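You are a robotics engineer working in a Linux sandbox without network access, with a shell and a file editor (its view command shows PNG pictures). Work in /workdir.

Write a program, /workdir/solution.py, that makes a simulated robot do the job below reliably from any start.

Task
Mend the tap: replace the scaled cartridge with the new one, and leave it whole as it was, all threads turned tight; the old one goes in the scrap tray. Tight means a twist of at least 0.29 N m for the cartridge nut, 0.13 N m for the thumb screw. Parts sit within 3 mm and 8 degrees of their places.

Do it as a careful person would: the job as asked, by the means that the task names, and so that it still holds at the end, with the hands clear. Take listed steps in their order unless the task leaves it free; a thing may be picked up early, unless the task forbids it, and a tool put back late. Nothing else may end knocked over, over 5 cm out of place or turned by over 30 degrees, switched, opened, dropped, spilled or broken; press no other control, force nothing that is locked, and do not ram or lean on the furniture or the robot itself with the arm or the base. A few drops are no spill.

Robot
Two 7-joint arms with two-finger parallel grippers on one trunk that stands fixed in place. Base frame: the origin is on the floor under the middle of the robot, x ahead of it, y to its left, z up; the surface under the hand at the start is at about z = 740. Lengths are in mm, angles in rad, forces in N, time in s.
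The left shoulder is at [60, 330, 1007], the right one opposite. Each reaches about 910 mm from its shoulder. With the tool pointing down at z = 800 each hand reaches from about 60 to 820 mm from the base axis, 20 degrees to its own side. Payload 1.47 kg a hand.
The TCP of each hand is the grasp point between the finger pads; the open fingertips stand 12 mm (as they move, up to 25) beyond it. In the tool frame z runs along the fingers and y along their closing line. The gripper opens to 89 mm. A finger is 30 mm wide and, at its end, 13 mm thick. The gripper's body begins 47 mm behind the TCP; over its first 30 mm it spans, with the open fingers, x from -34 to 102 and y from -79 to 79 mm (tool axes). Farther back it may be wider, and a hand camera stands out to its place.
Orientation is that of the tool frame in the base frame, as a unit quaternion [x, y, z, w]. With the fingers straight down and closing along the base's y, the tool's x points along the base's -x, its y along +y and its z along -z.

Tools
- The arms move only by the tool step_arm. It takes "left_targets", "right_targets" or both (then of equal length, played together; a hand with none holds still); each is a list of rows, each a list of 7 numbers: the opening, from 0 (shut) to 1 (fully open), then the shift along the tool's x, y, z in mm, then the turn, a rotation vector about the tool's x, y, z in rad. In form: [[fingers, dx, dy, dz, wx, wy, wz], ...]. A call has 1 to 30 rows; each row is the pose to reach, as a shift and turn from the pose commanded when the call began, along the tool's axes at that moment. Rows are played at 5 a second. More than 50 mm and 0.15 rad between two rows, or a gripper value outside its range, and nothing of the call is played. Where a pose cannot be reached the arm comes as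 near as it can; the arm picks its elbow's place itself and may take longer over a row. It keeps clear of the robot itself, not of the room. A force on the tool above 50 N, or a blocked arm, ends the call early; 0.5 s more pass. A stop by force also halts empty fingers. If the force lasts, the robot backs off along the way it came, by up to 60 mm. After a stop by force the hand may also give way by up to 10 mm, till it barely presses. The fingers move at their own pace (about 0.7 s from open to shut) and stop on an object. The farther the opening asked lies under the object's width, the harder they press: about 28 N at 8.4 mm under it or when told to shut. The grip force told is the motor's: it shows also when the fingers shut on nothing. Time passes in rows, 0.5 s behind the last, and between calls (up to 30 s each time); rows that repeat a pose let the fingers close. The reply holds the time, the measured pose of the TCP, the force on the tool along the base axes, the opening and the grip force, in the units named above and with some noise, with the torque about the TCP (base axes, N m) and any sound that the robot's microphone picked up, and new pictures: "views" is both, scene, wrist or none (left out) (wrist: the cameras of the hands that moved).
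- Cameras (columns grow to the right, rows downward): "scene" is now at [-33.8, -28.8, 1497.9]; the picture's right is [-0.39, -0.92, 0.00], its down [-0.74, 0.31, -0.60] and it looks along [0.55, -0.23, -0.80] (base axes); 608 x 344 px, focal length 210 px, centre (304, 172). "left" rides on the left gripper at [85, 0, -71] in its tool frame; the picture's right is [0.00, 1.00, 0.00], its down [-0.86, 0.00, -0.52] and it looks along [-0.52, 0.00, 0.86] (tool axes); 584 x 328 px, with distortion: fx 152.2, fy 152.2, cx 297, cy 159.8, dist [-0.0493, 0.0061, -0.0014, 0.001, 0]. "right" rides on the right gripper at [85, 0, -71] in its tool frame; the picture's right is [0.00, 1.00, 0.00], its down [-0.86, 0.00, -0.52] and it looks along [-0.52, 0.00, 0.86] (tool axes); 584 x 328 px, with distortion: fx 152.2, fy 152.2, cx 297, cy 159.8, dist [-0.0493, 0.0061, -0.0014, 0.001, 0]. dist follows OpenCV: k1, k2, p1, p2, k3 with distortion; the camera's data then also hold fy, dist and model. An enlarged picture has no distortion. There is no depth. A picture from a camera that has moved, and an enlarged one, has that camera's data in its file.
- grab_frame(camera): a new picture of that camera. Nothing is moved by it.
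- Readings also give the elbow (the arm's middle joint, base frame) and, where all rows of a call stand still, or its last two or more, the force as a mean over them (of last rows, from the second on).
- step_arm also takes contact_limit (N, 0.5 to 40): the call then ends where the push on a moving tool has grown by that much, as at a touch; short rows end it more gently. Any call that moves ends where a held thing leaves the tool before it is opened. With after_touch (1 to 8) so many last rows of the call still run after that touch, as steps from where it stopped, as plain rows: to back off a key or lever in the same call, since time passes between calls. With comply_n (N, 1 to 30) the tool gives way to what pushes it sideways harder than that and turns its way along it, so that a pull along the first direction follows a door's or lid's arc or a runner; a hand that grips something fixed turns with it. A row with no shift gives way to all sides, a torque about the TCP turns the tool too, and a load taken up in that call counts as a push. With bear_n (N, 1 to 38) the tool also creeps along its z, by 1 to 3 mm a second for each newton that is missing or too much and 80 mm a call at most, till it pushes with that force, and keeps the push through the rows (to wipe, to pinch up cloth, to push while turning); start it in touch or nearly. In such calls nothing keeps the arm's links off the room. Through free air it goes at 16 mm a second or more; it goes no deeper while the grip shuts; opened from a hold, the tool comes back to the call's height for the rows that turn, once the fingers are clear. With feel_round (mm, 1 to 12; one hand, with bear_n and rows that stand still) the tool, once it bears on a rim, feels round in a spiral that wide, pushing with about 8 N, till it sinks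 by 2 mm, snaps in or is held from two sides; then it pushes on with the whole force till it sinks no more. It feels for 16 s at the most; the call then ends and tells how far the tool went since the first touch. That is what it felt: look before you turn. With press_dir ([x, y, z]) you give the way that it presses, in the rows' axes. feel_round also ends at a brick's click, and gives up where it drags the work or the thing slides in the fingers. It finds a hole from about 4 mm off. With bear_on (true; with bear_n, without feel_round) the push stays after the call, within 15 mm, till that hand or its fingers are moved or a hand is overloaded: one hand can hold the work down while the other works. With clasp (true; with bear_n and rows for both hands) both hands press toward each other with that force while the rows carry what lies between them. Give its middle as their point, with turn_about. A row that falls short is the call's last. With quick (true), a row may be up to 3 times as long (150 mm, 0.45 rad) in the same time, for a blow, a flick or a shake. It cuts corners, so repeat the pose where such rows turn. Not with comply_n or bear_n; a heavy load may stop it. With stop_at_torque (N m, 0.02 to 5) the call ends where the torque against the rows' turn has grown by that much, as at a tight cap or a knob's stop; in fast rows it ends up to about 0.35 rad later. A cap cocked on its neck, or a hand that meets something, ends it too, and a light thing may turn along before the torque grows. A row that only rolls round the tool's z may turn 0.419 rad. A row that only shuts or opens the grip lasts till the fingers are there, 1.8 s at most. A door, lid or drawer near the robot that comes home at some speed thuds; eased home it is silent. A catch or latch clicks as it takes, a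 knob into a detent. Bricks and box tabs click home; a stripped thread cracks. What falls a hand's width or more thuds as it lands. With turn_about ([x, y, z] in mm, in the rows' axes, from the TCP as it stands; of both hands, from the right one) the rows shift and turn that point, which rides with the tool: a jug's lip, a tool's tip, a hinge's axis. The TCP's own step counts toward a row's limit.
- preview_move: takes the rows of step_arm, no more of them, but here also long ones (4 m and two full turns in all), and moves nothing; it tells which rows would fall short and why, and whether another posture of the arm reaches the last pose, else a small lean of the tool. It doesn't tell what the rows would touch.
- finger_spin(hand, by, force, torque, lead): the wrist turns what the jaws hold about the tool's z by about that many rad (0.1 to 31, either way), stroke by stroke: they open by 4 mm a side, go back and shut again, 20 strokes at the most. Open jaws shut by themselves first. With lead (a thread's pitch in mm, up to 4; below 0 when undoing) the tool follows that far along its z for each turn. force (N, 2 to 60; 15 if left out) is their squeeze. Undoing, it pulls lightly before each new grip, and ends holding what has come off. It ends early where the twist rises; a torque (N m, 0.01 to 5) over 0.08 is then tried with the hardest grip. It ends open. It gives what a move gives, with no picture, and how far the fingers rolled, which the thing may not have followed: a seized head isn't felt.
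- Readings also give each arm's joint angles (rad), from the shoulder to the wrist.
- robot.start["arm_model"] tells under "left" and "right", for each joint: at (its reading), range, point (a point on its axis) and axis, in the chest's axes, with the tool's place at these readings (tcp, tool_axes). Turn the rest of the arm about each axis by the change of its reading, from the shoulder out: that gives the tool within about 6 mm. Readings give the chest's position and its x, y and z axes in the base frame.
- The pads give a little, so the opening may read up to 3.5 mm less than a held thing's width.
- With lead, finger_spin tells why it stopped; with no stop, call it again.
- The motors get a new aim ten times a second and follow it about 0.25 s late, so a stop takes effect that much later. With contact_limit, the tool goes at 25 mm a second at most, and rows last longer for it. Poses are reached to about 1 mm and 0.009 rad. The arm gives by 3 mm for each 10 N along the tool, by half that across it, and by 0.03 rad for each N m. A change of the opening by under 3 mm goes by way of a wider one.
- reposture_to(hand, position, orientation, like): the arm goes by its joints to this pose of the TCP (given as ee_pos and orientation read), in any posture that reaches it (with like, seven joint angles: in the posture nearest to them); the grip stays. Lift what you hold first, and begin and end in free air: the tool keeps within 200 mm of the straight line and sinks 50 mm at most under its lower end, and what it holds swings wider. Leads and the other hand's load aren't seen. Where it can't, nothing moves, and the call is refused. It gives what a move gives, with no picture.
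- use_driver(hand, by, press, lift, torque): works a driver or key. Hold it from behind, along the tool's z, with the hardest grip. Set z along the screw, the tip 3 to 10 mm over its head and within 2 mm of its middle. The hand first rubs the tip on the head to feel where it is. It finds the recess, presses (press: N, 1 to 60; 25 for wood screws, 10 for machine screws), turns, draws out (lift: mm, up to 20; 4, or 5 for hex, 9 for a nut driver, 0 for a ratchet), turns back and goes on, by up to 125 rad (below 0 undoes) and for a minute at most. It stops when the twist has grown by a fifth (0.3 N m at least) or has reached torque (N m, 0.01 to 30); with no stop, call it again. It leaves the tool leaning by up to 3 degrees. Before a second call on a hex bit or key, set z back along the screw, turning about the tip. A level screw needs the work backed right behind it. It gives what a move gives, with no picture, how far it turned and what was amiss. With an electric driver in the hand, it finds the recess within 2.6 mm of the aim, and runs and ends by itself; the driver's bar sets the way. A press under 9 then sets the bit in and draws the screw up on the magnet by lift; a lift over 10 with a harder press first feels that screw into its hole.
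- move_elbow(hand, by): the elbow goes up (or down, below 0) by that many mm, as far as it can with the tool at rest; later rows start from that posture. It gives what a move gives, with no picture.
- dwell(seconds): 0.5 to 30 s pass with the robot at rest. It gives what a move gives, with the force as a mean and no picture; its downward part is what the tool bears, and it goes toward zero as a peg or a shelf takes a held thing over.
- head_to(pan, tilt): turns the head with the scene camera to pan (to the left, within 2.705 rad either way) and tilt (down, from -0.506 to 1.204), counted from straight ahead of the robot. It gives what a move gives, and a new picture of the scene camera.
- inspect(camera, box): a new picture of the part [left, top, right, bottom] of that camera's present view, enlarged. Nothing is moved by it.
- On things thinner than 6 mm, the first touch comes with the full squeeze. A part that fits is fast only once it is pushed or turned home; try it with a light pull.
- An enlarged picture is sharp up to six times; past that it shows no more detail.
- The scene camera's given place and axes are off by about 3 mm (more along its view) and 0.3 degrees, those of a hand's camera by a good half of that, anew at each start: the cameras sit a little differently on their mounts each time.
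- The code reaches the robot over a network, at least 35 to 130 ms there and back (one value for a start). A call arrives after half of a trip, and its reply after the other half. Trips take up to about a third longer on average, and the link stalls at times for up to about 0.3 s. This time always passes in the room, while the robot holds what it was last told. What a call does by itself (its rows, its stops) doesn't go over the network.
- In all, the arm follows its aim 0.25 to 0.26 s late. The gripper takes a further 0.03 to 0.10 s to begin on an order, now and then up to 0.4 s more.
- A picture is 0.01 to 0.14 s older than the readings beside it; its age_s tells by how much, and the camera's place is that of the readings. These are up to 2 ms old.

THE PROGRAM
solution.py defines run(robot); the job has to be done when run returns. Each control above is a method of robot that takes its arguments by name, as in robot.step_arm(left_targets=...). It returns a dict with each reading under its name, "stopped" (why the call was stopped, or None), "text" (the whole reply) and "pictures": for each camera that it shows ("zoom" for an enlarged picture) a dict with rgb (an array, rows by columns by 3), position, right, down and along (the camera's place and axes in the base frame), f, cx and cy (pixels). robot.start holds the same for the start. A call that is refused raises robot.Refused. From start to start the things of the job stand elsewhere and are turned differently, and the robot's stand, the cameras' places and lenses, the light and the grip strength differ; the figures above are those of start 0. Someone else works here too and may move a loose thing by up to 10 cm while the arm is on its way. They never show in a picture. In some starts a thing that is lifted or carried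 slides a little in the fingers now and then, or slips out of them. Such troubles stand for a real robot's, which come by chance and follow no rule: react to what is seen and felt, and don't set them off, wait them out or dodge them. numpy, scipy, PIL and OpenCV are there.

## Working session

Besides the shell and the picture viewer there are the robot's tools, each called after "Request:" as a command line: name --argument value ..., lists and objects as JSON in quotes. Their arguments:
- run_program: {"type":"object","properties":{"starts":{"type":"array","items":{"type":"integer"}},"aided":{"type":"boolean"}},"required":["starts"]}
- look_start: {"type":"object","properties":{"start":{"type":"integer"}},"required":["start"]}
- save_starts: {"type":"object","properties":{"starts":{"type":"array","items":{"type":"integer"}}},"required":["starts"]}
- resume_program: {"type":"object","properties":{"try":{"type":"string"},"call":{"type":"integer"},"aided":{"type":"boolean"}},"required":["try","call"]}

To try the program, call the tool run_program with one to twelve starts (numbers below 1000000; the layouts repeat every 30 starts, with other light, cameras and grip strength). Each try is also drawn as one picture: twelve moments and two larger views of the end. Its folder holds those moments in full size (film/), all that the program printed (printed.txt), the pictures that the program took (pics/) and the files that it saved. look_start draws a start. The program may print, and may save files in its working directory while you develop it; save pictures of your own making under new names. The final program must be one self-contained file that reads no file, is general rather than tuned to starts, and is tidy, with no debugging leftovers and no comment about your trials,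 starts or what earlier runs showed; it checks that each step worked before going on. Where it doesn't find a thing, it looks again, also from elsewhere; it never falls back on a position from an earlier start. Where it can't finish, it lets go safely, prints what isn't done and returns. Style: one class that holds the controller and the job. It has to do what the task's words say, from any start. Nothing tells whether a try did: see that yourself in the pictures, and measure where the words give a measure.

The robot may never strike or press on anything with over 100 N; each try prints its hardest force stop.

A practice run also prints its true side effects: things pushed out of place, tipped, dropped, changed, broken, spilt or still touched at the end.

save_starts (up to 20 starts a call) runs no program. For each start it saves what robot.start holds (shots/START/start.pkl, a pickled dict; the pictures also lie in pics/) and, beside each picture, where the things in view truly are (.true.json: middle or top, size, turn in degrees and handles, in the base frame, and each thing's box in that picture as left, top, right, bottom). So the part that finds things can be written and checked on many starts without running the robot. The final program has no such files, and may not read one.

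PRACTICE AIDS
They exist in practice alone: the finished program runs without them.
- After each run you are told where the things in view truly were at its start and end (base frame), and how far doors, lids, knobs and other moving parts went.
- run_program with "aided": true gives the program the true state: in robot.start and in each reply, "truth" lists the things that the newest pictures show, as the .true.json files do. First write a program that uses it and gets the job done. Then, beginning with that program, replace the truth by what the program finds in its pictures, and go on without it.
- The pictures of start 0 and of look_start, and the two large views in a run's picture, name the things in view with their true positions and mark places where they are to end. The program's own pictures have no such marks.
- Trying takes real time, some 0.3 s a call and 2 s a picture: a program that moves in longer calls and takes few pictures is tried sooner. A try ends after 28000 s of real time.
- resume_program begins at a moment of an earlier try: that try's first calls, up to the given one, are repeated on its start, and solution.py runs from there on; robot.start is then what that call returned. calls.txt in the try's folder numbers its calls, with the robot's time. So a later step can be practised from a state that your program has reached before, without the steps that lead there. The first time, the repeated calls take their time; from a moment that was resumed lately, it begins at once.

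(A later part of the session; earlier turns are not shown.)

```bash
cd /workdir && cat src/10_head.py src/20_shapes.py
```

```text
"""Replace the cartridge of a mixer tap, with two arms and their hand cameras.

Lengths are in mm and angles in rad. A pose is a pair (origin, axes). Each thing has its origin in
the middle of its underside, z up its axis and x toward its key, arm or spout. A stance is a pose of
the hand as six numbers: position, tilt about the base's x and y, and a yaw that counts whole turns.
"""
from contextlib import suppress
from functools import lru_cache
from itertools import product
from types import SimpleNamespace

import cv2
import numpy as np
from scipy.optimize import least_squares
from scipy.spatial.transform import Rotation

PI = np.pi
UP = np.array([0.0, 0.0, 1.0])
FINGERS_DOWN = np.diag([-1.0, 1.0, -1.0])
FACING = np.diag([1.0, -1.0, -1.0])
FULL_OPENING = 88.7


# ---------------------------------------------------------------- geometry

def turn(vector):
    return Rotation.from_rotvec(vector).as_matrix()


def turn_y(angle):
    return turn([0, angle, 0])


def turn_z(angle):
    return turn([0, 0, angle])


def turn_of(axes):
    return Rotation.from_matrix(axes).as_rotvec()


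def wrap(angle):
    return (angle + PI) % (2 * PI) - PI


def at(point, z):
    return np.array([point[0], point[1], z], float)


def level(angle):
    return np.array([np.cos(angle), np.sin(angle), 0.0])


def bearing(vector):
    return float(np.arctan2(vector[1], vector[0]))


def apart(a, b):
    """The distance of two points as seen from above."""
    return float(np.hypot(a[0] - b[0], a[1] - b[1]))


def place(pose, points):
    return np.asarray(points, float) @ pose[1].T + pose[0]


def local(pose, points):
    return (np.asarray(points, float) - pose[0]) @ pose[1]


def chain(outer, inner):
    return place(outer, inner[0]), outer[1] @ inner[1]


def inverse(pose):
    return -pose[0] @ pose[1], pose[1].T


def raised(pose, height):
    return pose[0] + UP * height, pose[1]


def spun(pose, angle):
    return pose[0], pose[1] @ turn_z(angle)


def lean(pose):
    """The angle between a thing's axis and the vertical."""
    return float(np.arccos(np.clip(pose[1][2, 2], -1, 1)))


def tilt_to(direction):
    """The least turn that takes the vertical to a direction."""
    axis = np.cross(UP, direction)
    return axis / max(np.linalg.norm(axis), 1e-9) * np.arccos(np.clip(direction[2], -1, 1))


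def righted(pose):
    return pose[0], turn(-tilt_to(pose[1][:, 2])) @ pose[1]


def pose_of(stance):
    return stance[:3].copy(), turn(at(stance[3:5], 0)) @ turn_z(stance[5]) @ FINGERS_DOWN


def stance_of(pose, near_yaw):
    tilt = tilt_to(-pose[1][:, 2])
    yaw = bearing(-(turn(-tilt) @ pose[1])[:, 0])
    return np.array([*pose[0], *tilt[:2], near_yaw + wrap(yaw - near_yaw)])


def between(start, end, stride):
    """Stances from one to another within the limits of a row; a long way begins and ends gently."""
    change = end - start
    shift, tilt = np.linalg.norm(change[:3]), np.linalg.norm(change[3:5])
    count = max(shift / stride, tilt / 0.1, 1.0)
    rolling = apart(start, end) < 0.01 and tilt < 1e-4 and shift < 6
    count = int(np.ceil(max(count, abs(change[5]) / 0.41 if rolling else np.hypot(tilt, change[5]) / 0.14)))
    steps = np.r_[0.5, np.ones(max(count - 1, 1)), 0.5, 0.2] if shift > 25 and stride > 10 else np.ones(count)
    return [start + change * share for share in np.cumsum(steps) / steps.sum()]


def tip_depth(opening):
    """How far the fingertips stand beyond the TCP."""
    return float(np.interp(opening, [0, 11, 22, 31, 40, 49, 58, 71, FULL_OPENING],
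                           [24.5, 25.3, 25.2, 24.9, 24.2, 23.2, 21.6, 18.5, 12.3]))


# ---------------------------------------------------------------- shapes

def grid_on(low, high, spacing):
    """Points on the faces of a block."""
    lines = [np.linspace(a, b, max(2, int(np.ceil((b - a) / spacing)) + 1)) for a, b in zip(low, high)]
    points = np.stack(np.meshgrid(*lines), -1).reshape(-1, 3)
    return points[np.any(np.isclose(points, low) | np.isclose(points, high), axis=1)]


def circle(radius, z, spacing, least):
    angles = np.linspace(0, 2 * PI, max(least, int(2 * PI * radius / spacing)), endpoint=False)
    return np.array([level(angle) * radius + UP * z for angle in angles])


def shape(drums=(), blocks=(), rings=(), lines=(), spots=(), spacing=1.5, footprint=None, dullness=1.0):
    """Sample the edges and the coloured surfaces of a thing.

    drums: (radius, low, high, colour), about the axis; blocks: (low corner, high corner, colour);
    rings: (x, y, z, radius); lines: (from, to); spots: (radius, z, colour), on level faces;
    footprint: a block that has the green mat about it; dullness: by how much its edges are fainter than most.
    """
    points, tangents, patches = [], [], []
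    for x, y, z, radius in rings:
        ring = circle(radius, 0, spacing, 12)
        points += list(ring + [x, y, z])
        tangents += list(np.cross(UP, ring) / radius)
    for start, end in np.array(lines, float).reshape(-1, 2, 3):
        length = np.linalg.norm(end - start)
        count = max(2, int(length / spacing))
        points += [start + (end - start) * (i + 0.5) / count for i in range(count)]
        tangents += [(end - start) / length] * count
    for radius, low, high, colour in drums:
        heights = np.linspace(low, high, max(3, int((high - low) / 4) + 2))[1:-1]
        wall = circle(radius, 0, 4, 8)
        patches += [(wall + UP * z, wall / radius, colour) for z in heights]
    for low, high, colour in blocks:
        faces = grid_on(low, high, min(3 * spacing, np.sort(np.subtract(high, low))[1] / 3))
        normals = np.isclose(faces, high) * 1.0 - np.isclose(faces, low)
        flat = np.abs(normals).sum(1) == 1
        patches.append((faces[flat], normals[flat], colour))
    patches += [(circle(radius, z, 4, 8), UP, colour) for radius, z, colour in spots]
    skin = [(point, normal, colour) for patch, normals, colour in patches if colour
            for point, normal in zip(*np.broadcast_arrays(patch, normals))]
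    points, surround = np.array(points), np.zeros((0, 3))
    if footprint:
        surround = grid_on(at(footprint[0], 0) - [9, 9, 1], at(footprint[1], 0) + [9, 9, 1], 12)
        outside = np.any(np.abs(surround - np.clip(surround, *footprint)) > 8, axis=1)
        surround = surround[(surround[:, 2] > 0) & outside] - UP
    middle = (points.min(0) + points.max(0)) / 2
    extremes = np.concatenate([points, *(grid_on(low, high, 1e3) for low, high, _ in blocks)])
    return SimpleNamespace(
        drums=[drum[:3] for drum in drums], blocks=[block[:2] for block in blocks], spacing=spacing,
        points=points, tangents=np.array(tangents), middle=middle, size=np.linalg.norm(extremes - middle, axis=1).max(),
        skin=np.reshape([entry[0] for entry in skin], (-1, 3)), colours=np.array([entry[2] for entry in skin], str),
        normals=np.reshape([entry[1] for entry in skin], (-1, 3)), extremes=extremes, surround=surround,
        dullness=dullness)


def rims(*pairs):
    return [(0, 0, z, radius) for radius, z in pairs]


def outline(low, high, z):
    corners = [(low[0], low[1], z), (high[0], low[1], z), (high[0], high[1], z), (low[0], high[1], z)]
    return [(corners[i - 1], corners[i]) for i in range(4)]


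def frame(low, high):
    uprights = [((x, y, low[2]), (x, y, high[2])) for x in (low[0], high[0]) for y in (low[1], high[1])]
    return outline(low, high, low[2]) + outline(low, high, high[2]) + uprights


STEM = (-4.4, -4.4, 51.0), (4.4, 4.4, 66.0)
KEY = (17.0, -2.5, 18.0), (19.8, 2.5, 33.0)
LEVER_ARM = (19.0, -8.4, 9.0), (87.0, 8.4, 15.7)
LEVER_HOLE = (-4.8, -4.8), (4.8, 4.8)
LEVER_HOOKED = np.array([4.5, 0.0, 12.0]), turn_y(0.93)
LEVER_DOTS = [(33.9, y, 15.8, 2.0) for y in (-4.0, 4.0)]
PLATE = (-44.6, -69.6, 0.0), (74.5, 69.6, 15.0)
SPOUT = ((0.0, -11.0, 38.0), (60.0, 11.0, 68.5)), ((60.0, -11.0, 42.0), (115.0, 11.0, 78.0))
BOLTS = np.array([(x, y, 18.3) for x in (-31.4, 60.7) for y in (-56.0, 56.0)])
BOARD = (-110.0, -85.0, 0.0), (110.0, 85.0, 13.0)
TRAY = (-58.5, -48.5, 0.0), (58.5, 48.5, 30.0)
LEAFLET = (-3.0, -210.0, 0.0), (0.0, 210.0, 297.0)
LEAFLET_LEAN = 0.47
SOCKET_ON_BOARD = np.array([72.0, -37.6, 14.0])
SCREW_IN_SOCKET = 2.0


def cartridge(body, trim, dullness):
    return shape(drums=[(17.0, 0.0, 7.0, trim), (17.0, 7.0, 37.3, body), (12.0, 37.3, 51.0, body)],
                 blocks=[(*STEM, trim), (*KEY, None)], lines=frame(*STEM),
                 rings=rims((17.0, 0.5), (17.0, 7.0), (16.8, 37.2), (12.0, 37.3), (11.7, 50.8), (2.6, 66.0)),
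                 spots=[(14.5, 37.3, body), (9.0, 51.0, body)], dullness=dullness)


def tray():
    (x0, y0, _), (x1, y1, top) = TRAY
    walls = [((x0, y0, 0), (x1, y1, 4)), ((x0, y0, 0), (x0 + 2, y1, top)), ((x1 - 2, y0, 0), (x1, y1, top)),
             ((x0, y0, 0), (x1, y0 + 2, top)), ((x0, y1 - 2, 0), (x1, y1, top))]
    return shape(blocks=[(*wall, "red") for wall in walls], lines=outline(*TRAY, top) + outline(*TRAY, 0),
                 spacing=4.0)


SHAPES = {
    "screw": shape(drums=[(2.5, 0.0, 13.3, None), (11.0, 13.3, 23.0, "dark"), (9.5, 23.0, 25.0, None)],
                   rings=rims((2.5, 0.0), (11.0, 13.4), (11.0, 22.9), (7.0, 25.0)),
                   spots=[(4.0, 25.0, "pale"), (8.5, 25.0, "dark"), (7.0, 13.3, "dark")], spacing=1.0),
    "lever": shape(drums=[(20.9, 0.0, 14.1, "metal"), (18.5, 14.1, 17.0, None)], blocks=[(*LEVER_ARM, "metal")],
                   rings=rims((20.9, 0.0), (20.9, 14.1), (18.5, 17.0)) + LEVER_DOTS,
                   lines=outline(*LEVER_HOLE, 17.0) + outline(*LEVER_HOLE, 0.0) + frame(*LEVER_ARM),
                   spots=[(14.0, 17.0, "metal"), (14.0, 0.0, "metal")]),
    "dome": shape(drums=[(25.0, 0.0, 29.6, "metal"), (20.3, 29.6, 34.2, None), (13.0, 34.2, 35.6, None)],
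                  rings=rims((25.0, 0.0), (23.3, 0.0), (25.0, 29.6), (20.3, 34.2), (12.8, 35.6)),
                  spots=[(16.5, 35.2, "metal")]),
    "nut": shape(drums=[(22.7, 0.0, 21.0, None), (21.7, 21.0, 22.0, None)],
                 rings=rims((22.7, 0.2), (20.0, 0.0), (22.7, 21.0), (21.7, 22.0), (12.6, 22.0)),
                 spots=[(15.5, 22.0, "brass"), (19.0, 22.0, "brass")]),
    "new": cartridge("blue", "pale", 1.15),
    "old": cartridge("brass", "brass", 1.35),
    "socket": shape(drums=[(6.2, 0.0, 14.6, None)], rings=rims((6.2, 0.0), (6.2, 14.6), (3.2, 14.6)), spacing=0.7),
    "board": shape(blocks=[(*BOARD, "wood")], lines=frame(*BOARD), spacing=6.0, footprint=BOARD),
    "tray": tray(),
    "leaflet": shape(blocks=[(*LEAFLET, "pale")], lines=frame(*LEAFLET), spacing=10.0),
    "body": shape(drums=[(25.0, 15.0, 88.0, None), (20.0, 88.0, 101.0, None)],
                  blocks=[(*PLATE, "metal"), *((*block, None) for block in SPOUT)],
                  rings=[(*bolt, 5.6) for bolt in BOLTS], lines=frame(*PLATE), spacing=2.5, footprint=PLATE),
}
STEM_SHAPE = shape(blocks=[(*STEM, None)], lines=frame(*STEM), spacing=0.7)
KEY_SHAPE = shape(blocks=[(*KEY, "pale")], lines=frame(*KEY), spacing=0.7)
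TOP_MARKS = {"lever": shape(rings=LEVER_DOTS, spacing=0.7), "dome": shape(rings=rims((12.8, 35.6))),
             "nut": shape(rings=rims((12.6, 22.0)))}


def distance_to(solid, points):
    """How far points, in the thing's axes, lie outside it; below 0 within."""
    gaps = [np.stack([np.hypot(points[:, 0], points[:, 1]) - radius,
                      np.maximum(low - points[:, 2], points[:, 2] - high)], 1) for radius, low, high in solid.drums]
    gaps += [np.maximum(np.subtract(low, points), np.subtract(points, high)) for low, high in solid.blocks]
    return np.min([np.linalg.norm(np.maximum(gap, 0), axis=1) + np.minimum(gap.max(1), 0) for gap in gaps], axis=0)


def finger_blocks(opening):
    """The fingers and their links as blocks in tool axes."""
    half, tip, blocks = opening / 2, tip_depth(opening), []
    for near, far, low, high in ((half, half + 14, tip - 45, tip), (half + 2, half + 22, tip - 45, tip - 14),
                                 (half + 2, half + 34, -75, tip - 32)):
        blocks += [((-15, near, low), (15, far, high)), ((-15, -far, low), (15, -near, high))]
    return blocks


@lru_cache(maxsize=None)
def hand_shape(opening):
    """The fingers, the gripper's body, the camera, the wrist and the outer links, in tool axes."""
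    fingers = finger_blocks(opening)
    bulk = [((-34, -45, -100), (34, 45, -47)), ((0, -35, -110), (102, 35, -50)), ((-48, -48, -250), (48, 48, -100)),
            ((-12, 52, -90), (12, 79, -34)), ((-12, -79, -90), (12, -52, -34))]
    points = np.concatenate([grid_on(*block, 7.5) for block in fingers] + [grid_on(*block, 14) for block in bulk])
    return SimpleNamespace(drums=[], blocks=fingers + bulk, points=points)


def resting(name, point, axes):
    """The pose of a thing, turned to these axes, that rests on a level surface with its middle over a point."""
    solid = SHAPES[name]
    return at(point - axes[:, 2] * solid.middle[2], point[2] - (solid.points @ axes[2]).min()), axes


def ways_to_rest(name, point):
    """A thing's poses at a point: standing, leaning, lying and upside down, each turned all ways."""
    if name in ("board", "tray"):
        turns = [turn_z(yaw) for yaw in np.arange(0, PI, 0.1)]
    elif name == "lever":
        turns = [turn_z(yaw) @ turn_y(dip) @ turn([roll * PI / 4, 0, 0]) for yaw in np.arange(40) * PI / 20
                 for roll, dip in enumerate((0.1, 0.18, 0.14, 0.12, 0.0, 0.12, 0.14, 0.18))]
    else:
        turns = [np.eye(3), turn_z(PI / 4), turn_y(PI)]
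        turns += [turn_z(yaw) @ turn_y(slant) for slant, count in ((0.5, 10), (1.05, 20), (PI / 2, 20), (2.3, 14))
                  for yaw in np.arange(count) * 2 * PI / count]
    return [resting(name, point, axes) for axes in turns]


def middle_of(name, pose):
    return place(pose, UP * SHAPES[name].middle[2])
```

```bash
cd /workdir && sed -n 1,620p src/40_job.py
```

```text
# ---------------------------------------------------------------- the job

def part(label, seat, width, tips, waist, entry, loose=0.0, pitch=0.0, tight=0.0, angles=None, ends=()):
    """What the hands need to know of a part.

    seat: its height over the table when home; tips, waist: how far over its underside the fingertips
    end when it stands, and where they take it when it lies; entry, loose: how far over its seat it
    meets a narrow fit, and is let go; angles: where the camera may be, counted from its key or arm;
    ends: other points at which it can be drawn out of a tight place.
    """
    return SimpleNamespace(label=label, seat=seat, width=width, tips=tips, waist=waist, entry=entry,
                           loose=loose, pitch=pitch, tight=tight, angles=angles, ends=ends)


KEYED = (0, 0.3, -0.25, 0.6, PI, PI + 0.35, PI - 0.35, PI + 0.7, PI - 0.7)
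ALONG_ARM = [(x, 0, 12) for x in (42, 54, 66, 78)]
ALONG_STEM = [(0, 0, z) for z in (44, 56, 66)]
ALL_ROUND = tuple(sorted(np.arange(-11, 13) * PI / 12, key=abs))
PARTS = {
    "screw": part("thumb screw", 129.0, 22.0, 15.0, 18.5, 13.0, loose=3.2, pitch=0.8, tight=0.13),
    "lever": part("lever", 125.0, 39.0, 2.5, 8.5, 16.0, angles=(0, 0.3, -0.25, PI, PI + 0.3, PI - 0.3),
                  ends=ALONG_ARM),
    "dome": part("cover dome", 88.0, 50.0, 8.0, 21.0, 26.0, loose=10.0, angles=ALL_ROUND),
    "nut": part("cartridge nut", 92.0, 45.0, 3.5, 14.0, 16.0, loose=4.6, pitch=1.5, tight=0.29),
    "old": part("old cartridge", 75.0, 34.0, 28.0, 26.0, 26.0, ends=ALONG_STEM),
    "new": part("new cartridge", 75.0, 34.0, 23.0, 26.0, 26.0, loose=3.0, angles=KEYED, ends=ALONG_STEM),
}
COLOURS = {"new": "blue", "tray": "red", "board": "wood"}
SIDES = {"left": 1, "right": -1}
WRIST = np.array([0.0, 0.0, -247.0])
FOREARM = grid_on((-40, -55, -65), (300, 55, -20), 22)
ROUGH_TABLE_HEIGHT = 740.0
CELL = 3.0
ROLL_LIMIT = 2.8
SHORTEST_STRETCH, LONGEST_STRETCH = 138.0, 647.0
CONVINCING, SURE = 0.33, 0.39
STEEPEST = 1.12
ASIDE = [side * angle for angle in (0.9, 1.15, 0.65, 1.4, 1.65, 1.88) for side in (1, -1)]
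PAD_POINTS = [(x, depth) for x in (0, 3, -3, 5.5, -5.5, 8, 11) for depth in (13, 10, 7, 5, 3.5)]


def angle_in(grasp):
    """The angle between a held part's axis and the back of the hand."""
    return lean((grasp[0], -grasp[1]))


def tool_at_rest(name, grasp, point, yaw, slant):
    """The pose of the tool that rests a part on a point, with its axis leaning by slant."""
    axes = turn_z(yaw) @ FINGERS_DOWN
    tilt = tilt_to(axes @ grasp[1][:, 2])
    axes = turn(-tilt * (1 - slant / max(np.linalg.norm(tilt), 1e-9))) @ axes
    return chain(resting(name, point, axes @ grasp[1]), inverse(grasp))


def overhang(name, grasp, slant):
    """How far over a surface a part has to be let go for the hand to stay clear of that surface."""
    tool = tool_at_rest(name, grasp, np.zeros(3), 0.0, slant)
    return max(0.0, 1.5 - place(tool, hand_shape(round(PARTS[name].width)).points)[:, 2].min())


class TapMender:
    """Takes the tap apart from the top, swaps the cartridge and builds it up again.

    The left hand does the work and the right one takes the old cartridge to the tray. Each part is measured
    before it is gripped, in the fingers and after it is let go; a step that fails is begun again from what is seen.
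    """

    def __init__(self, robot):
        self.robot, self.state = robot, dict(robot.start)
        self.aims, self.openings, self.lenses, self.mounts, self.shoulders = {}, {}, {}, {}, {}
        for hand in SIDES:
            self.hand = hand
            picture = robot.start["pictures"][hand]
            self.aims[hand], self.openings[hand] = self.stance(), FULL_OPENING
            lens = self.lenses[hand] = lens_of(picture)
            lens.camera = chain(inverse(self.tool()), (picture["position"], camera_axes(picture)))
            lens.balance = balance_of(picture)
            self.mounts[hand] = np.r_[lens.camera[0], 0, 0, 0]
            self.shoulders[hand] = np.add(self.state["chest position"], np.dot(
                robot.start["arm_model"][hand]["point"][0], self.state["chest axes"]))
        self.trust = dict.fromkeys(SIDES, 1)
        self.table = ROUGH_TABLE_HEIGHT
        self.poses, self.last_seen, self.fallen = {}, {}, set()
        self.stations, self.references = [], []
        self.grid = self.mat = self.on_table = None
        self.held = self.grasp = self.girth = None
        self.misses, self.dice = 0, np.random.default_rng(0)
        self.troubles = RuntimeError, ValueError, IndexError, robot.Refused

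    # ------------------------------------------------------------ the arms

    def call(self, control, **arguments):
        reply = getattr(self.robot, control)(**arguments)
        self.state.update(reply)
        return reply

    def reading(self, name):
        return self.state[f"{self.hand}_{name}"]

    def tool(self):
        return np.array(self.reading("ee_pos"), float), Rotation.from_quat(self.reading("orientation")).as_matrix()

    def stance(self):
        """The measured stance; the last joint tells in which turn its yaw lies."""
        tool = self.tool()
        roll = SIDES[self.hand] * (PI + self.reading("joint angles")[6])
        return stance_of(tool, bearing(tool[0] - self.reading("elbow")) + roll)

    def middle_yaw(self, point):
        return bearing(point - self.shoulders[self.hand]) + SIDES[self.hand] * PI

    def stance_for(self, pose):
        return stance_of(pose, self.middle_yaw(pose[0]))

    def stretch(self, pose):
        """How far the wrist is from the shoulder."""
        wrist = local(pose, self.shoulders[self.hand]) - WRIST
        return float(np.hypot(np.hypot(*wrist[:2]) - 76, wrist[2]))

    def reaches(self, pose):
        roll = self.stance_for(pose)[5] - self.middle_yaw(pose[0])
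        body = [np.zeros(3), *(shoulder for hand, shoulder in self.shoulders.items() if hand != self.hand)]
        return (SHORTEST_STRETCH < self.stretch(pose) < LONGEST_STRETCH and abs(roll) < ROLL_LIMIT - 0.04
                and all(apart(place(pose, WRIST), point) > 190 for point in body))

    def within_reach(self, pose, lowest):
        while self.stretch(pose) > LONGEST_STRETCH and pose[0][2] > lowest + 2:
            pose = raised(pose, -2)
        return pose

    def rows(self, stances):
        start = pose_of(self.aims[self.hand])
        return [[float(value) for value in (min(self.openings[self.hand] / FULL_OPENING, 1), *local(start, stance[:3]),
                                            *turn_of(start[1].T @ pose_of(stance)[1]))] for stance in stances]

    def follow(self, wanted, broke_off):
        """Keep track of the commanded stance, from which all rows count. The readings scatter about it."""
        aim, actual = wanted.copy(), self.stance()
        moved = np.linalg.norm(wanted[:3] - self.aims[self.hand][:3]) > 3
        actual[:3] -= np.multiply(self.reading("ft_force"), [0.15, 0.15, 0.3])
        if broke_off or np.linalg.norm(actual[:3] - aim[:3]) > 4:
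            along = slice(0, 3) if apart(actual, aim) > 1.8 else slice(2, 3)
            aim[along], self.trust[self.hand] = actual[along], 1
        elif moved and np.linalg.norm(self.reading("ft_force")) < 2.5:
            self.trust[self.hand] = min(self.trust[self.hand] + 1, 4)
            aim += (self.stance() - aim) / self.trust[self.hand]
        if np.abs(actual[3:] - aim[3:]).max() > 0.03:
            aim[3:] = actual[3:]
        self.aims[self.hand] = aim

    def play(self, stances, **guards):
        """Go through the stances. Tells whether a guard ended the move; any other stop is a failure."""
        for first in range(0, len(stances), 30):
            batch = stances[first:first + 30]
            targets = {f"{self.hand}_targets": self.rows(batch)}
            stopped = self.call("step_arm", views="none", **targets, **guards)["stopped"]
            self.follow(batch[-1], stopped or "bear_n" in guards)
            if self.held and (self.reading("width") < self.girth - 4 or "left the tool" in (stopped or "")):
                self.lose_part()
            if stopped and not guards:
                raise RuntimeError(f"the {self.hand} arm was stopped: {stopped}")
            if stopped:
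                return True
            exact = (self.held or "contact_limit" in guards) and "bear_n" not in guards
            if exact and np.linalg.norm(self.tool()[0] - batch[-1][:3]) > 14:
                raise RuntimeError(f"the {self.hand} arm does not reach")
        return False

    def lose_part(self):
        name, self.held = self.held, None
        self.last_seen[name] = place(self.tool(), self.grasp[0])
        self.fallen.add(name)
        raise RuntimeError(f"the {PARTS[name].label} slipped out of the fingers")

    def move(self, pose, stride=40, hold=0, **guards):
        stances = between(self.aims[self.hand], stance_of(pose, self.aims[self.hand][5]), stride)
        return self.play(stances + stances[-1:] * hold, **guards)

    def shift(self, up=0.0, roll=0.0, stride=40, hold=0, **guards):
        stances = between(self.aims[self.hand], self.aims[self.hand] + [0, 0, up, 0, 0, roll], stride)
        return self.play(stances + stances[-1:] * hold, **guards)

    def grip(self, opening):
        self.openings[self.hand] = min(opening, FULL_OPENING)
        self.shift()

    def gap(self, points, ignore=()):
        """How far points are from the known things. A part that is missing may stand high on the tap."""
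        least = 60.0
        perched = [(SHAPES[name], raised(self.seat(name), 22)) for name in self.missing() if name not in ignore]
        for solid, pose in self.things(*ignore) + perched:
            near = points[np.linalg.norm(points - place(pose, solid.middle), axis=1) < solid.size + least]
            least = distance_to(solid, local(pose, near)).min(initial=least)
        return least

    def missing(self):
        return [name for name in PARTS if name in self.last_seen and name not in self.poses and name != self.held]

    def forearm(self, tool):
        """Points on the forearm's underside, at the lowest that it may lie; none while the wrist is high."""
        wrist = place(tool, WRIST)
        toward = self.shoulders[self.hand] - wrist
        axes = turn_z(bearing(toward)) @ turn_y(-np.arcsin(toward[2] / np.linalg.norm(toward)))
        return place((wrist, axes), FOREARM if wrist[2] < self.table + 235 else FOREARM[:0])

    def clearance(self, tool, opening=None, ignore=(), empty=False):
        """How far the hand, and what it holds, is from the things and the table, where a missing part may stand.
        Thin things could pass between the hand's points, so their edges are tried against its blocks as well."""
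        hand = hand_shape(round(self.reading("width") if opening is None else opening))
        load = [place(self.grasp, SHAPES[self.held].points[::2])] if self.held and not empty else []
        points = np.concatenate([place(tool, np.concatenate([hand.points, *load])), self.forearm(tool)])
        thin = [distance_to(hand, local(tool, place(pose, SHAPES[name].points[::3]))).min()
                for name, pose in self.poses.items()
                if name in ("lever", "tray") and name not in ignore and np.linalg.norm(pose[0] - tool[0]) < 220]
        return min(self.gap(points, ignore), points[:, 2].min() - self.table - 75 * bool(self.missing()), *thin)

    def crossing_height(self):
        """The least height at which the tool crosses the table."""
        if self.held:
            return self.table + max(25.0, place(self.grasp, SHAPES[self.held].points)[:, 2].max()) + 55
        return self.table + 115

    def way_to(self, pose):
        """Stances that lead up, across and down to a pose, clear of what is in the way."""
        def over(stance, height):
            return np.r_[self.within_reach((at(stance, height), pose_of(stance)[1]), stance[2])[0], stance[3:]]

        def clear_height(one, other, least, margins):
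            return next((height for margin in margins for height in np.arange(least, least + 200, 7)
                         if all(self.clearance(pose_of(stance), width) > margin
                                for stance in between(over(one, height), over(other, height), 15))), least + 200)

        width = self.reading("width") if self.held else self.openings[self.hand]
        start, goal = self.aims[self.hand].copy(), self.stance_for(pose)
        low, high = sorted((start, goal), key=lambda stance: stance[2])
        spare, rolled = 0.14 * apart(low, high) / 40 + 0.3, low.copy()
        rolled[5] = np.clip(np.clip(low[5], high[5] - spare, high[5] + spare),
                            *(self.middle_yaw(low[:3]) + np.array([-ROLL_LIMIT, ROLL_LIMIT])))
        far = apart(low, high) > 50
        least = max(high[2], self.crossing_height() * far)
        rolling = clear_height(low, rolled, low[2] if self.held else least, [7])
        crossing = clear_height(rolled, high, max(rolling, least), [20, 7] if self.held and far else [7])
        corners = [low, over(low, rolling), over(rolled, rolling), over(rolled, crossing), over(high, crossing), high]
        corners = corners if low is start else corners[::-1]
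        return [stance for one, other in zip(corners, corners[1:]) if np.abs(one - other).max() > 0.01
                for stance in between(one, other, 30 if self.held else 45)] + [goal]

    def stopover(self, pose):
        """A held part is carried low, and changes its height close beside the tap. Gives the pose there, or None."""
        def clear(one, other):
            return all(self.clearance(pose_of(stance)) > 10 for stance in between(one, other, 20))

        low, high = sorted((self.aims[self.hand], self.stance_for(pose)), key=lambda stance: stance[2])
        least = max(low[2], self.crossing_height())
        if high[2] < least + 45 or apart(low, high) < 130:
            return None
        stops = [np.r_[at(high[:3] + level(angle) * far, least + more), high[3:]]
                 for more in (0, 20) for far in (75, 95, 115) for angle in np.arange(12) * PI / 6]
        stops.sort(key=lambda stop: apart(low, stop) + 4 * apart(stop, high) + 6 * stop[2])
        return next((pose_of(stop) for stop in stops
                     if self.reaches(pose_of(stop)) and clear(stop, np.r_[at(stop, high[2]), stop[3:]])
                     and clear(stop, np.r_[at(low, stop[2]), low[3:]])), None)

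    def travel(self, pose, opening=None):
        if opening is not None:
            self.openings[self.hand] = min(opening, FULL_OPENING)
        twist = abs(self.reading("joint angles")[2])
        if twist > 2.4 and apart(self.tool()[0], pose[0]) > 50 if self.held else twist > 1.0:
            self.unwind()
        stop = self.stopover(pose) if self.held else None
        if stop:
            self.play(self.way_to(stop))
        self.play(self.way_to(pose))

    def unwind(self):
        """Bring the arm back to its middle posture, high over the table, where the upper arm stands upright."""
< truncated lines 277-364 >
...   return raised(self.poses["body"], PARTS[name].seat)

    def calibrate(self, hand, looks, tap_doubt, mount_doubt):
        """Look at the tap from several sides and solve for its pose and for the camera's mount together.

        looks: (yaw from the wrist's middle, tilt toward the shoulder); tap_doubt: how far off the tap's
        x, y, z and yaw may be; mount_doubt: how far off the camera's place may be.
        """
        self.use(hand)
        tap, given, views = self.poses["body"], self.mounts[hand], []
        top = place(self.seat("screw"), UP * 25)
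        for roll, tilt in looks:
            up = np.cos(tilt) * UP + np.sin(tilt) * level(bearing(self.shoulders[hand] - top))
            axes = turn(tilt_to(up)) @ turn_z(self.middle_yaw(top) + roll) @ FINGERS_DOWN
            self.travel((top + 42 * up, axes), FULL_OPENING)
            views.append(self.look(top - UP * 60, 105))

        def unpack(x):
            for view in views:
                remount(view, given + x[:6])
            return tap[0] + x[6:9], turn_z(x[9]) @ tap[1]

        def misfit(x):
            pose = unpack(x)
            return np.concatenate([(project(view, place(pose, points)) - pixels).ravel() * weight
                                   for view, points, pixels, weight in marks] + [x / spread])

        spread, x = np.r_[np.repeat([mount_doubt, mount_doubt / 500], 3), tap_doubt], np.zeros(10)
        features = [("body", BOLTS, 1.0)]
        if "screw" in self.poses and self.on_tap(self.poses["screw"][0]):
            features.append(("screw", UP[None] * 24, 2.5))
        for reach in (18, 3, 1):
            self.put_tap(unpack(x))
            marks = []
            for view in views:
                for name, points, weight in features:
                    pose, score = spot([view], SHAPES[name], [self.poses[name]], level_shifts(reach, 1),
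                                       (3, 3, 0, 0, 0, 0.03 * (name == "body")), self.things(name, "old"))
                    points = points[in_sight(view, place(pose, points), self.things(name))]
                    if score > CONVINCING and len(points):
                        marks.append((view, local(self.poses["body"], place(self.poses[name], points)),
                                      project(view, place(pose, points)), weight))
            if len(marks) <= len(views) * len(features) / 2:
                raise RuntimeError("the tap could not be measured")
            x = least_squares(misfit, x, x_scale=spread, loss="soft_l1").x
        self.put_tap(unpack(x))
        self.mounts[hand] = given + x[:6]
        for station, view in zip(self.stations, self.references):
            if station[0] == hand:
                remount(view, self.mounts[hand])

    def note_station(self, hand, ahead, aside, height, yaw):
        self.stations.append((hand, self.poses["body"][0] + [ahead, aside, height], yaw))
        self.references.append(self.overview(self.stations[-1]))

    def survey(self):
        """Find the tap and what stands about it, and keep pictures of the table to compare with later."""
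        self.poses.clear()
        for hand in ("left", "right"):
            self.hand = hand
            self.stand_by()
            self.call("move_elbow", hand=hand, by=300)
        self.hand = "left"
        self.find_tap()
        self.find_leaflet()
        self.calibrate("left", [(-2.4, 0), (-1.3, 0.35), (0, 0), (1.3, 0.35), (2.0, 0)], (10, 10, 10, 0.1), 2)
        self.note_station("left", -20, 20, 300, PI)
        self.note_station("left", -130, 300, 380, 0.75)
        self.calibrate("right", [(2.2, 0), (0.6, 0), (-1.0, 0)], (0.1, 0.1, 0.1, 0.001), 2)
        self.note_station("right", -130, -230, 380, -0.6)
        tap = self.poses["body"][0]
        self.grid = level_grid(tap[0] + np.arange(-330, 261, CELL), tap[1] + np.arange(-540, 721, CELL), self.table)
        greens = [seen_from_above(view, colour_map(view, "green"), self.grid) for view in self.references]
        self.mat = np.max(greens, axis=0) > 0.5
        corners = cv2.findNonZero(cv2.erode(self.mat.astype(np.uint8), np.ones((7, 7))))
        self.on_table = cv2.fillConvexPoly(np.zeros(self.mat.shape, np.float32), cv2.convexHull(corners), 1.0)
        for name in ("tray", "board"):
            guesses = [fit for view in self.references for fit in self.candidates(name, view)]
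            if guesses:
                self.poses[name] = best_of(guesses)[0]

    def find_leaflet(self):
        poses = [chain(self.poses["body"], (np.array([-140.0, -30, 0]), turn_z(angle) @ turn_y(-LEAFLET_LEAN)))
                 for angle in np.arange(-4, 5) * 0.05]
        shifts = level_grid(np.arange(-80, 81, 6), np.arange(-170, 171, 6)).reshape(-1, 3)
        pose, score = spot_standing(self.references[0], SHAPES["leaflet"], poses, shifts, self.things())
        if score > CONVINCING:
            self.poses["leaflet"] = pose

    def floors_near(self, name, point):
        """The heights at which a thing may rest near a point."""
        if name not in PARTS:
            return {self.table}
        if self.on_tap(point):
            return {self.seat(name)[0][2] + height for height in (PARTS[name].loose / 2, PARTS[name].entry)}
        floors = np.full(6, self.table)
        for other, (low, high), top in (("board", BOARD, 14.0), ("body", PLATE, PLATE[1][2]), ("tray", TRAY, 4.0)):
            if other in self.poses:
                around = local(self.poses[other], [point + level(angle) * 20 for angle in range(6)])[:, :2]
                floors[np.all((around > low[:2]) & (around < high[:2]), axis=1)] += top
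        return set(floors)

    def rests_near(self, name, view, point, reach):
        """The best fit of a thing that rests, any way up, near where the view shows a point."""
        solid, eye, poses = SHAPES[name], view.camera[0], []
        for floor in self.floors_near(name, point):
            for pose in ways_to_rest(name, at(point, floor)):
                centre = place(pose, solid.middle)
                seen_at = eye + (point - eye) * (centre[2] - eye[2]) / (point[2] - eye[2])
                poses.append((pose[0] + seen_at - centre, pose[1]))
        step, tilt, count = (2.5, 0.1, 6) if name in PARTS else (reach / 8, 0, 3)
        return spot([view], solid, poses, level_shifts(reach, step), (10, 10, 0.3, tilt, tilt, 0.2),
                    self.things(name), count=count)

    def candidates(self, name, view, earlier=None):
        """Fits of a thing, the best first, at the places where its colour shows or the table has changed."""
        solid, grid = SHAPES[name], self.grid + UP * 18
        size = 0.8 * (min(solid.size, 30) if name in PARTS else solid.size)
        if name in COLOURS:
            points = peaks(seen_from_above(view, colour_map(view, COLOURS[name]), grid) * self.on_table, grid, size, 3)
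        else:
            known = [place(pose, SHAPES[other].points) for other in PARTS
                     for pose in (self.seat(other), self.poses.get(other)) if pose]
            known = project(view, np.concatenate(known))
            points = [point for point in peaks(changes(view, earlier, grid) * self.on_table, grid, size, 12)
                      if np.linalg.norm(known - project(view, point), axis=1).min() * pixel_size(view, point) > 8][:5]
        fits = [self.rests_near(name, self.look(point, solid.size + 45) if name in PARTS else view, point,
                                max(0.5 * solid.size, 18)) for point in points]
        return sorted((fit for fit in fits if fit[1] > 0.8 * CONVINCING), key=lambda fit: -fit[1])

    def search(self, name):
        """Yield places where a thing may be, from one station after the other."""
        order = list(zip(self.stations, self.references))
        if name in self.last_seen:
            order.sort(key=lambda entry: apart(entry[0][1] + level(entry[0][2]) * 100, self.last_seen[name]))
        for station, earlier in order:
            if not self.held or station[0] == self.hand:
                for pose, _ in self.candidates(name, self.overview(station), earlier)[:2]:
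                    yield pose

    def hand_for(self, name, point):
        """The left hand, or for the old cartridge the right, unless only the other one reaches."""
        first, second = ("right", "left") if name == "old" else ("left", "right")
        return first if apart(point, self.shoulders[first]) < max(705, apart(point, self.shoulders[second])) else second

    def look_at(self, name, pose, yaw=None, shun=()):
        """Hold the camera over a thing, on a side from which it shows well, and take a picture."""
        solid, others = SHAPES[name], self.things(name)
        points, choices = place(pose, solid.points), []
        above = at(middle_of(name, pose), points[:, 2].max() + 42)
        wish = self.aims[self.hand][5] if yaw is None else self.middle_yaw(above) + wrap(yaw - self.middle_yaw(above))
        for angle in [wish, *(self.middle_yaw(above) + np.linspace(-2.6, 2.6, 9))]:
            tool = (above, turn_z(angle) @ FINGERS_DOWN)
            while self.clearance(tool, FULL_OPENING) < 12 and tool[0][2] < above[2] + 200:
                tool = raised(tool, 10)
            cost = (10 * (1 - unhidden(points, place(tool, self.mounts[self.hand][:3]), others).mean())
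                    + 0.5 * abs(angle - wish) + 0.02 * (tool[0][2] - above[2]) + 100 * (not self.reaches(tool))
                    + sum(6 * max(0, 1.5 - abs(wrap(angle - stance_of(view.tool, 0)[5]))) for view in shun))
            choices.append((cost, tool))
        self.travel(min(choices, key=lambda choice: choice[0])[1], FULL_OPENING)
        return self.look(place(pose, solid.middle), solid.size + 25)

    def examine(self, name, guess):
        """Measure a part near a guess; gives its pose and a score. One clear view will do for a part that stands
        where it was left. Any other counts as missing, and is measured from two sides."""
        solid, others, views = SHAPES[name], self.things(name), []
        self.use(self.hand_for(name, guess[0]))
        yaw = bearing(-guess[1][:, 0]) if PARTS[name].angles and lean(guess) < 0.45 else None
        angles, tilt = ((0, 0.1, -0.1), 0.04) if name == "lever" else ((0,), 0.01)
        for _ in range(3):
            views.insert(0, self.look_at(name, guess, yaw, shun=views))
            pose, score = spot(views[:1], solid, [spun(guess, angle) for angle in angles], level_shifts(14, 1),
                               (3, 3, 0.3, tilt, tilt, 0.1), others)
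            as_left = name in self.poses and lean(guess) < 0.2 and apart(pose[0], guess[0]) < 4
            if not (as_left and 0.75 * CONVINCING < score <= SURE):
                break
        if not (as_left and score > SURE):
            self.poses.pop(name, None)
            anew = self.rests_near(name, views[0], place(guess, solid.middle), max(0.8 * solid.size, 20))
            pose, score = best_of([(pose, score), anew])
            if score < 0.7 * CONVINCING:
                return pose, score
            views = [self.look_at(name, pose, shun=views[:1]), views[0]]
            pose, score = spot_any_way(views, name, pose, others)
            if lean(pose) < 0.07 and name != "lever":
                pose = refine(views, solid, righted(pose), (3, 3, 3, 0, 0, 0.1), others)[0]
            score *= self.could_rest(name, pose)
        while name == "new" and lean(pose) < 0.45 and score > CONVINCING:
            pose, clear = turn_to_key(views[::-1], pose, others)
            if clear > CONVINCING or len(views) > 3:
                break
            views.insert(0, self.look_at(name, pose, shun=views))
        return pose, score

    def could_rest(self, name, pose):
        """Whether a part may have this pose: not under its floor, not drawn on the leaflet and, unless it is
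        upright, not deep in another thing. A cartridge cannot lie on the tap."""
        points = place(pose, SHAPES[name].points)
        if name in ("old", "new") and lean(pose) > 1.2 and self.on_tap(middle_of(name, pose)):
            return False
        if "leaflet" in self.poses:
            ahead, aside, _ = local(self.poses["leaflet"], points.mean(0))
            if ahead < 12 and abs(aside) < LEAFLET[1][1]:
                return False
        lowest = points[self.over_table(points), 2].min(initial=middle_of(name, pose)[2] - 5)
        if lean(pose) < 0.6:
            return lowest > min(self.seat(name)[0][2], *self.floors_near(name, pose[0])) - 7
        return lowest > min(self.floors_near(name, at(pose[0], self.table))) - 7 and self.gap(points, (name,)) > -12

    def cells(self, points):
        return (points[:, :2] - self.grid[0, 0, :2]) / CELL

    def over_table(self, points):
        return lookup(self.on_table, self.cells(points)) > 0.5

    def on_tap(self, point):
        return apart(point, self.poses["body"][0]) < 40 and point[2] > self.table + 60

    def guesses(self, name):
        """Yield where to look for a part: where it was left, then on the tap, then all over the table.
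        The lever may also hang on the stem by its hole, with its arm down on the spout."""
        if name in self.poses:
            self.last_seen[name] = self.poses[name][0]
            yield self.poses[name]
        if name in self.last_seen:
            self.watch_tap()
            yield raised(self.seat(name), PARTS[name].loose / 2)
            if name == "lever":
                yield chain(self.seat(name), LEVER_HOOKED)
        yield from self.search(name)

    def locate(self, name):
        best, best_score = None, CONVINCING
        for guess in self.guesses(name):
            pose, score = self.examine(name, guess)
            if score > best_score:
                best, best_score = pose, score
            if score > SURE:
                break
        if best is None:
            raise RuntimeError(f"the {PARTS[name].label} was not found")
        self.poses[name] = best
        return best

    def in_hand(self):
        """Measure how the held part sits in the fingers; it may have slid down or swung about them."""
        solid, tool, others = SHAPES[self.held], self.tool(), self.things()
        expected = chain(tool, self.grasp)
        view = self.look(place(expected, solid.middle) - UP * 4, min(solid.size, 38) + 14)
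        spin = 0.08 * (PARTS[self.held].angles is not None)
        pose, score = spot([view], solid, [expected], level_shifts(1.5, 0.5), (0.8, 0.6, 0.3, 0.005, 0.02, spin),
                           others, tool[1], count=2)
        pads = place(tool, UP * 15)
        swings = [turn(tool[1][:, 1] * angle) for angle in np.arange(-4, 5) * 0.1]
        poses = [(pads + swing @ (expected[0] - pads), swing @ expected[1]) for swing in swings]
        shifts = np.array([tool[1][:, 0] * x - UP * z for z in np.arange(-3, 26, 1.0) for x in np.arange(-4, 5, 1.0)])
        slid, slid_score = spot([view], solid, poses, shifts, (2, 0.6, 3, 0.01, 0.1, spin), others, tool[1], count=6)
```

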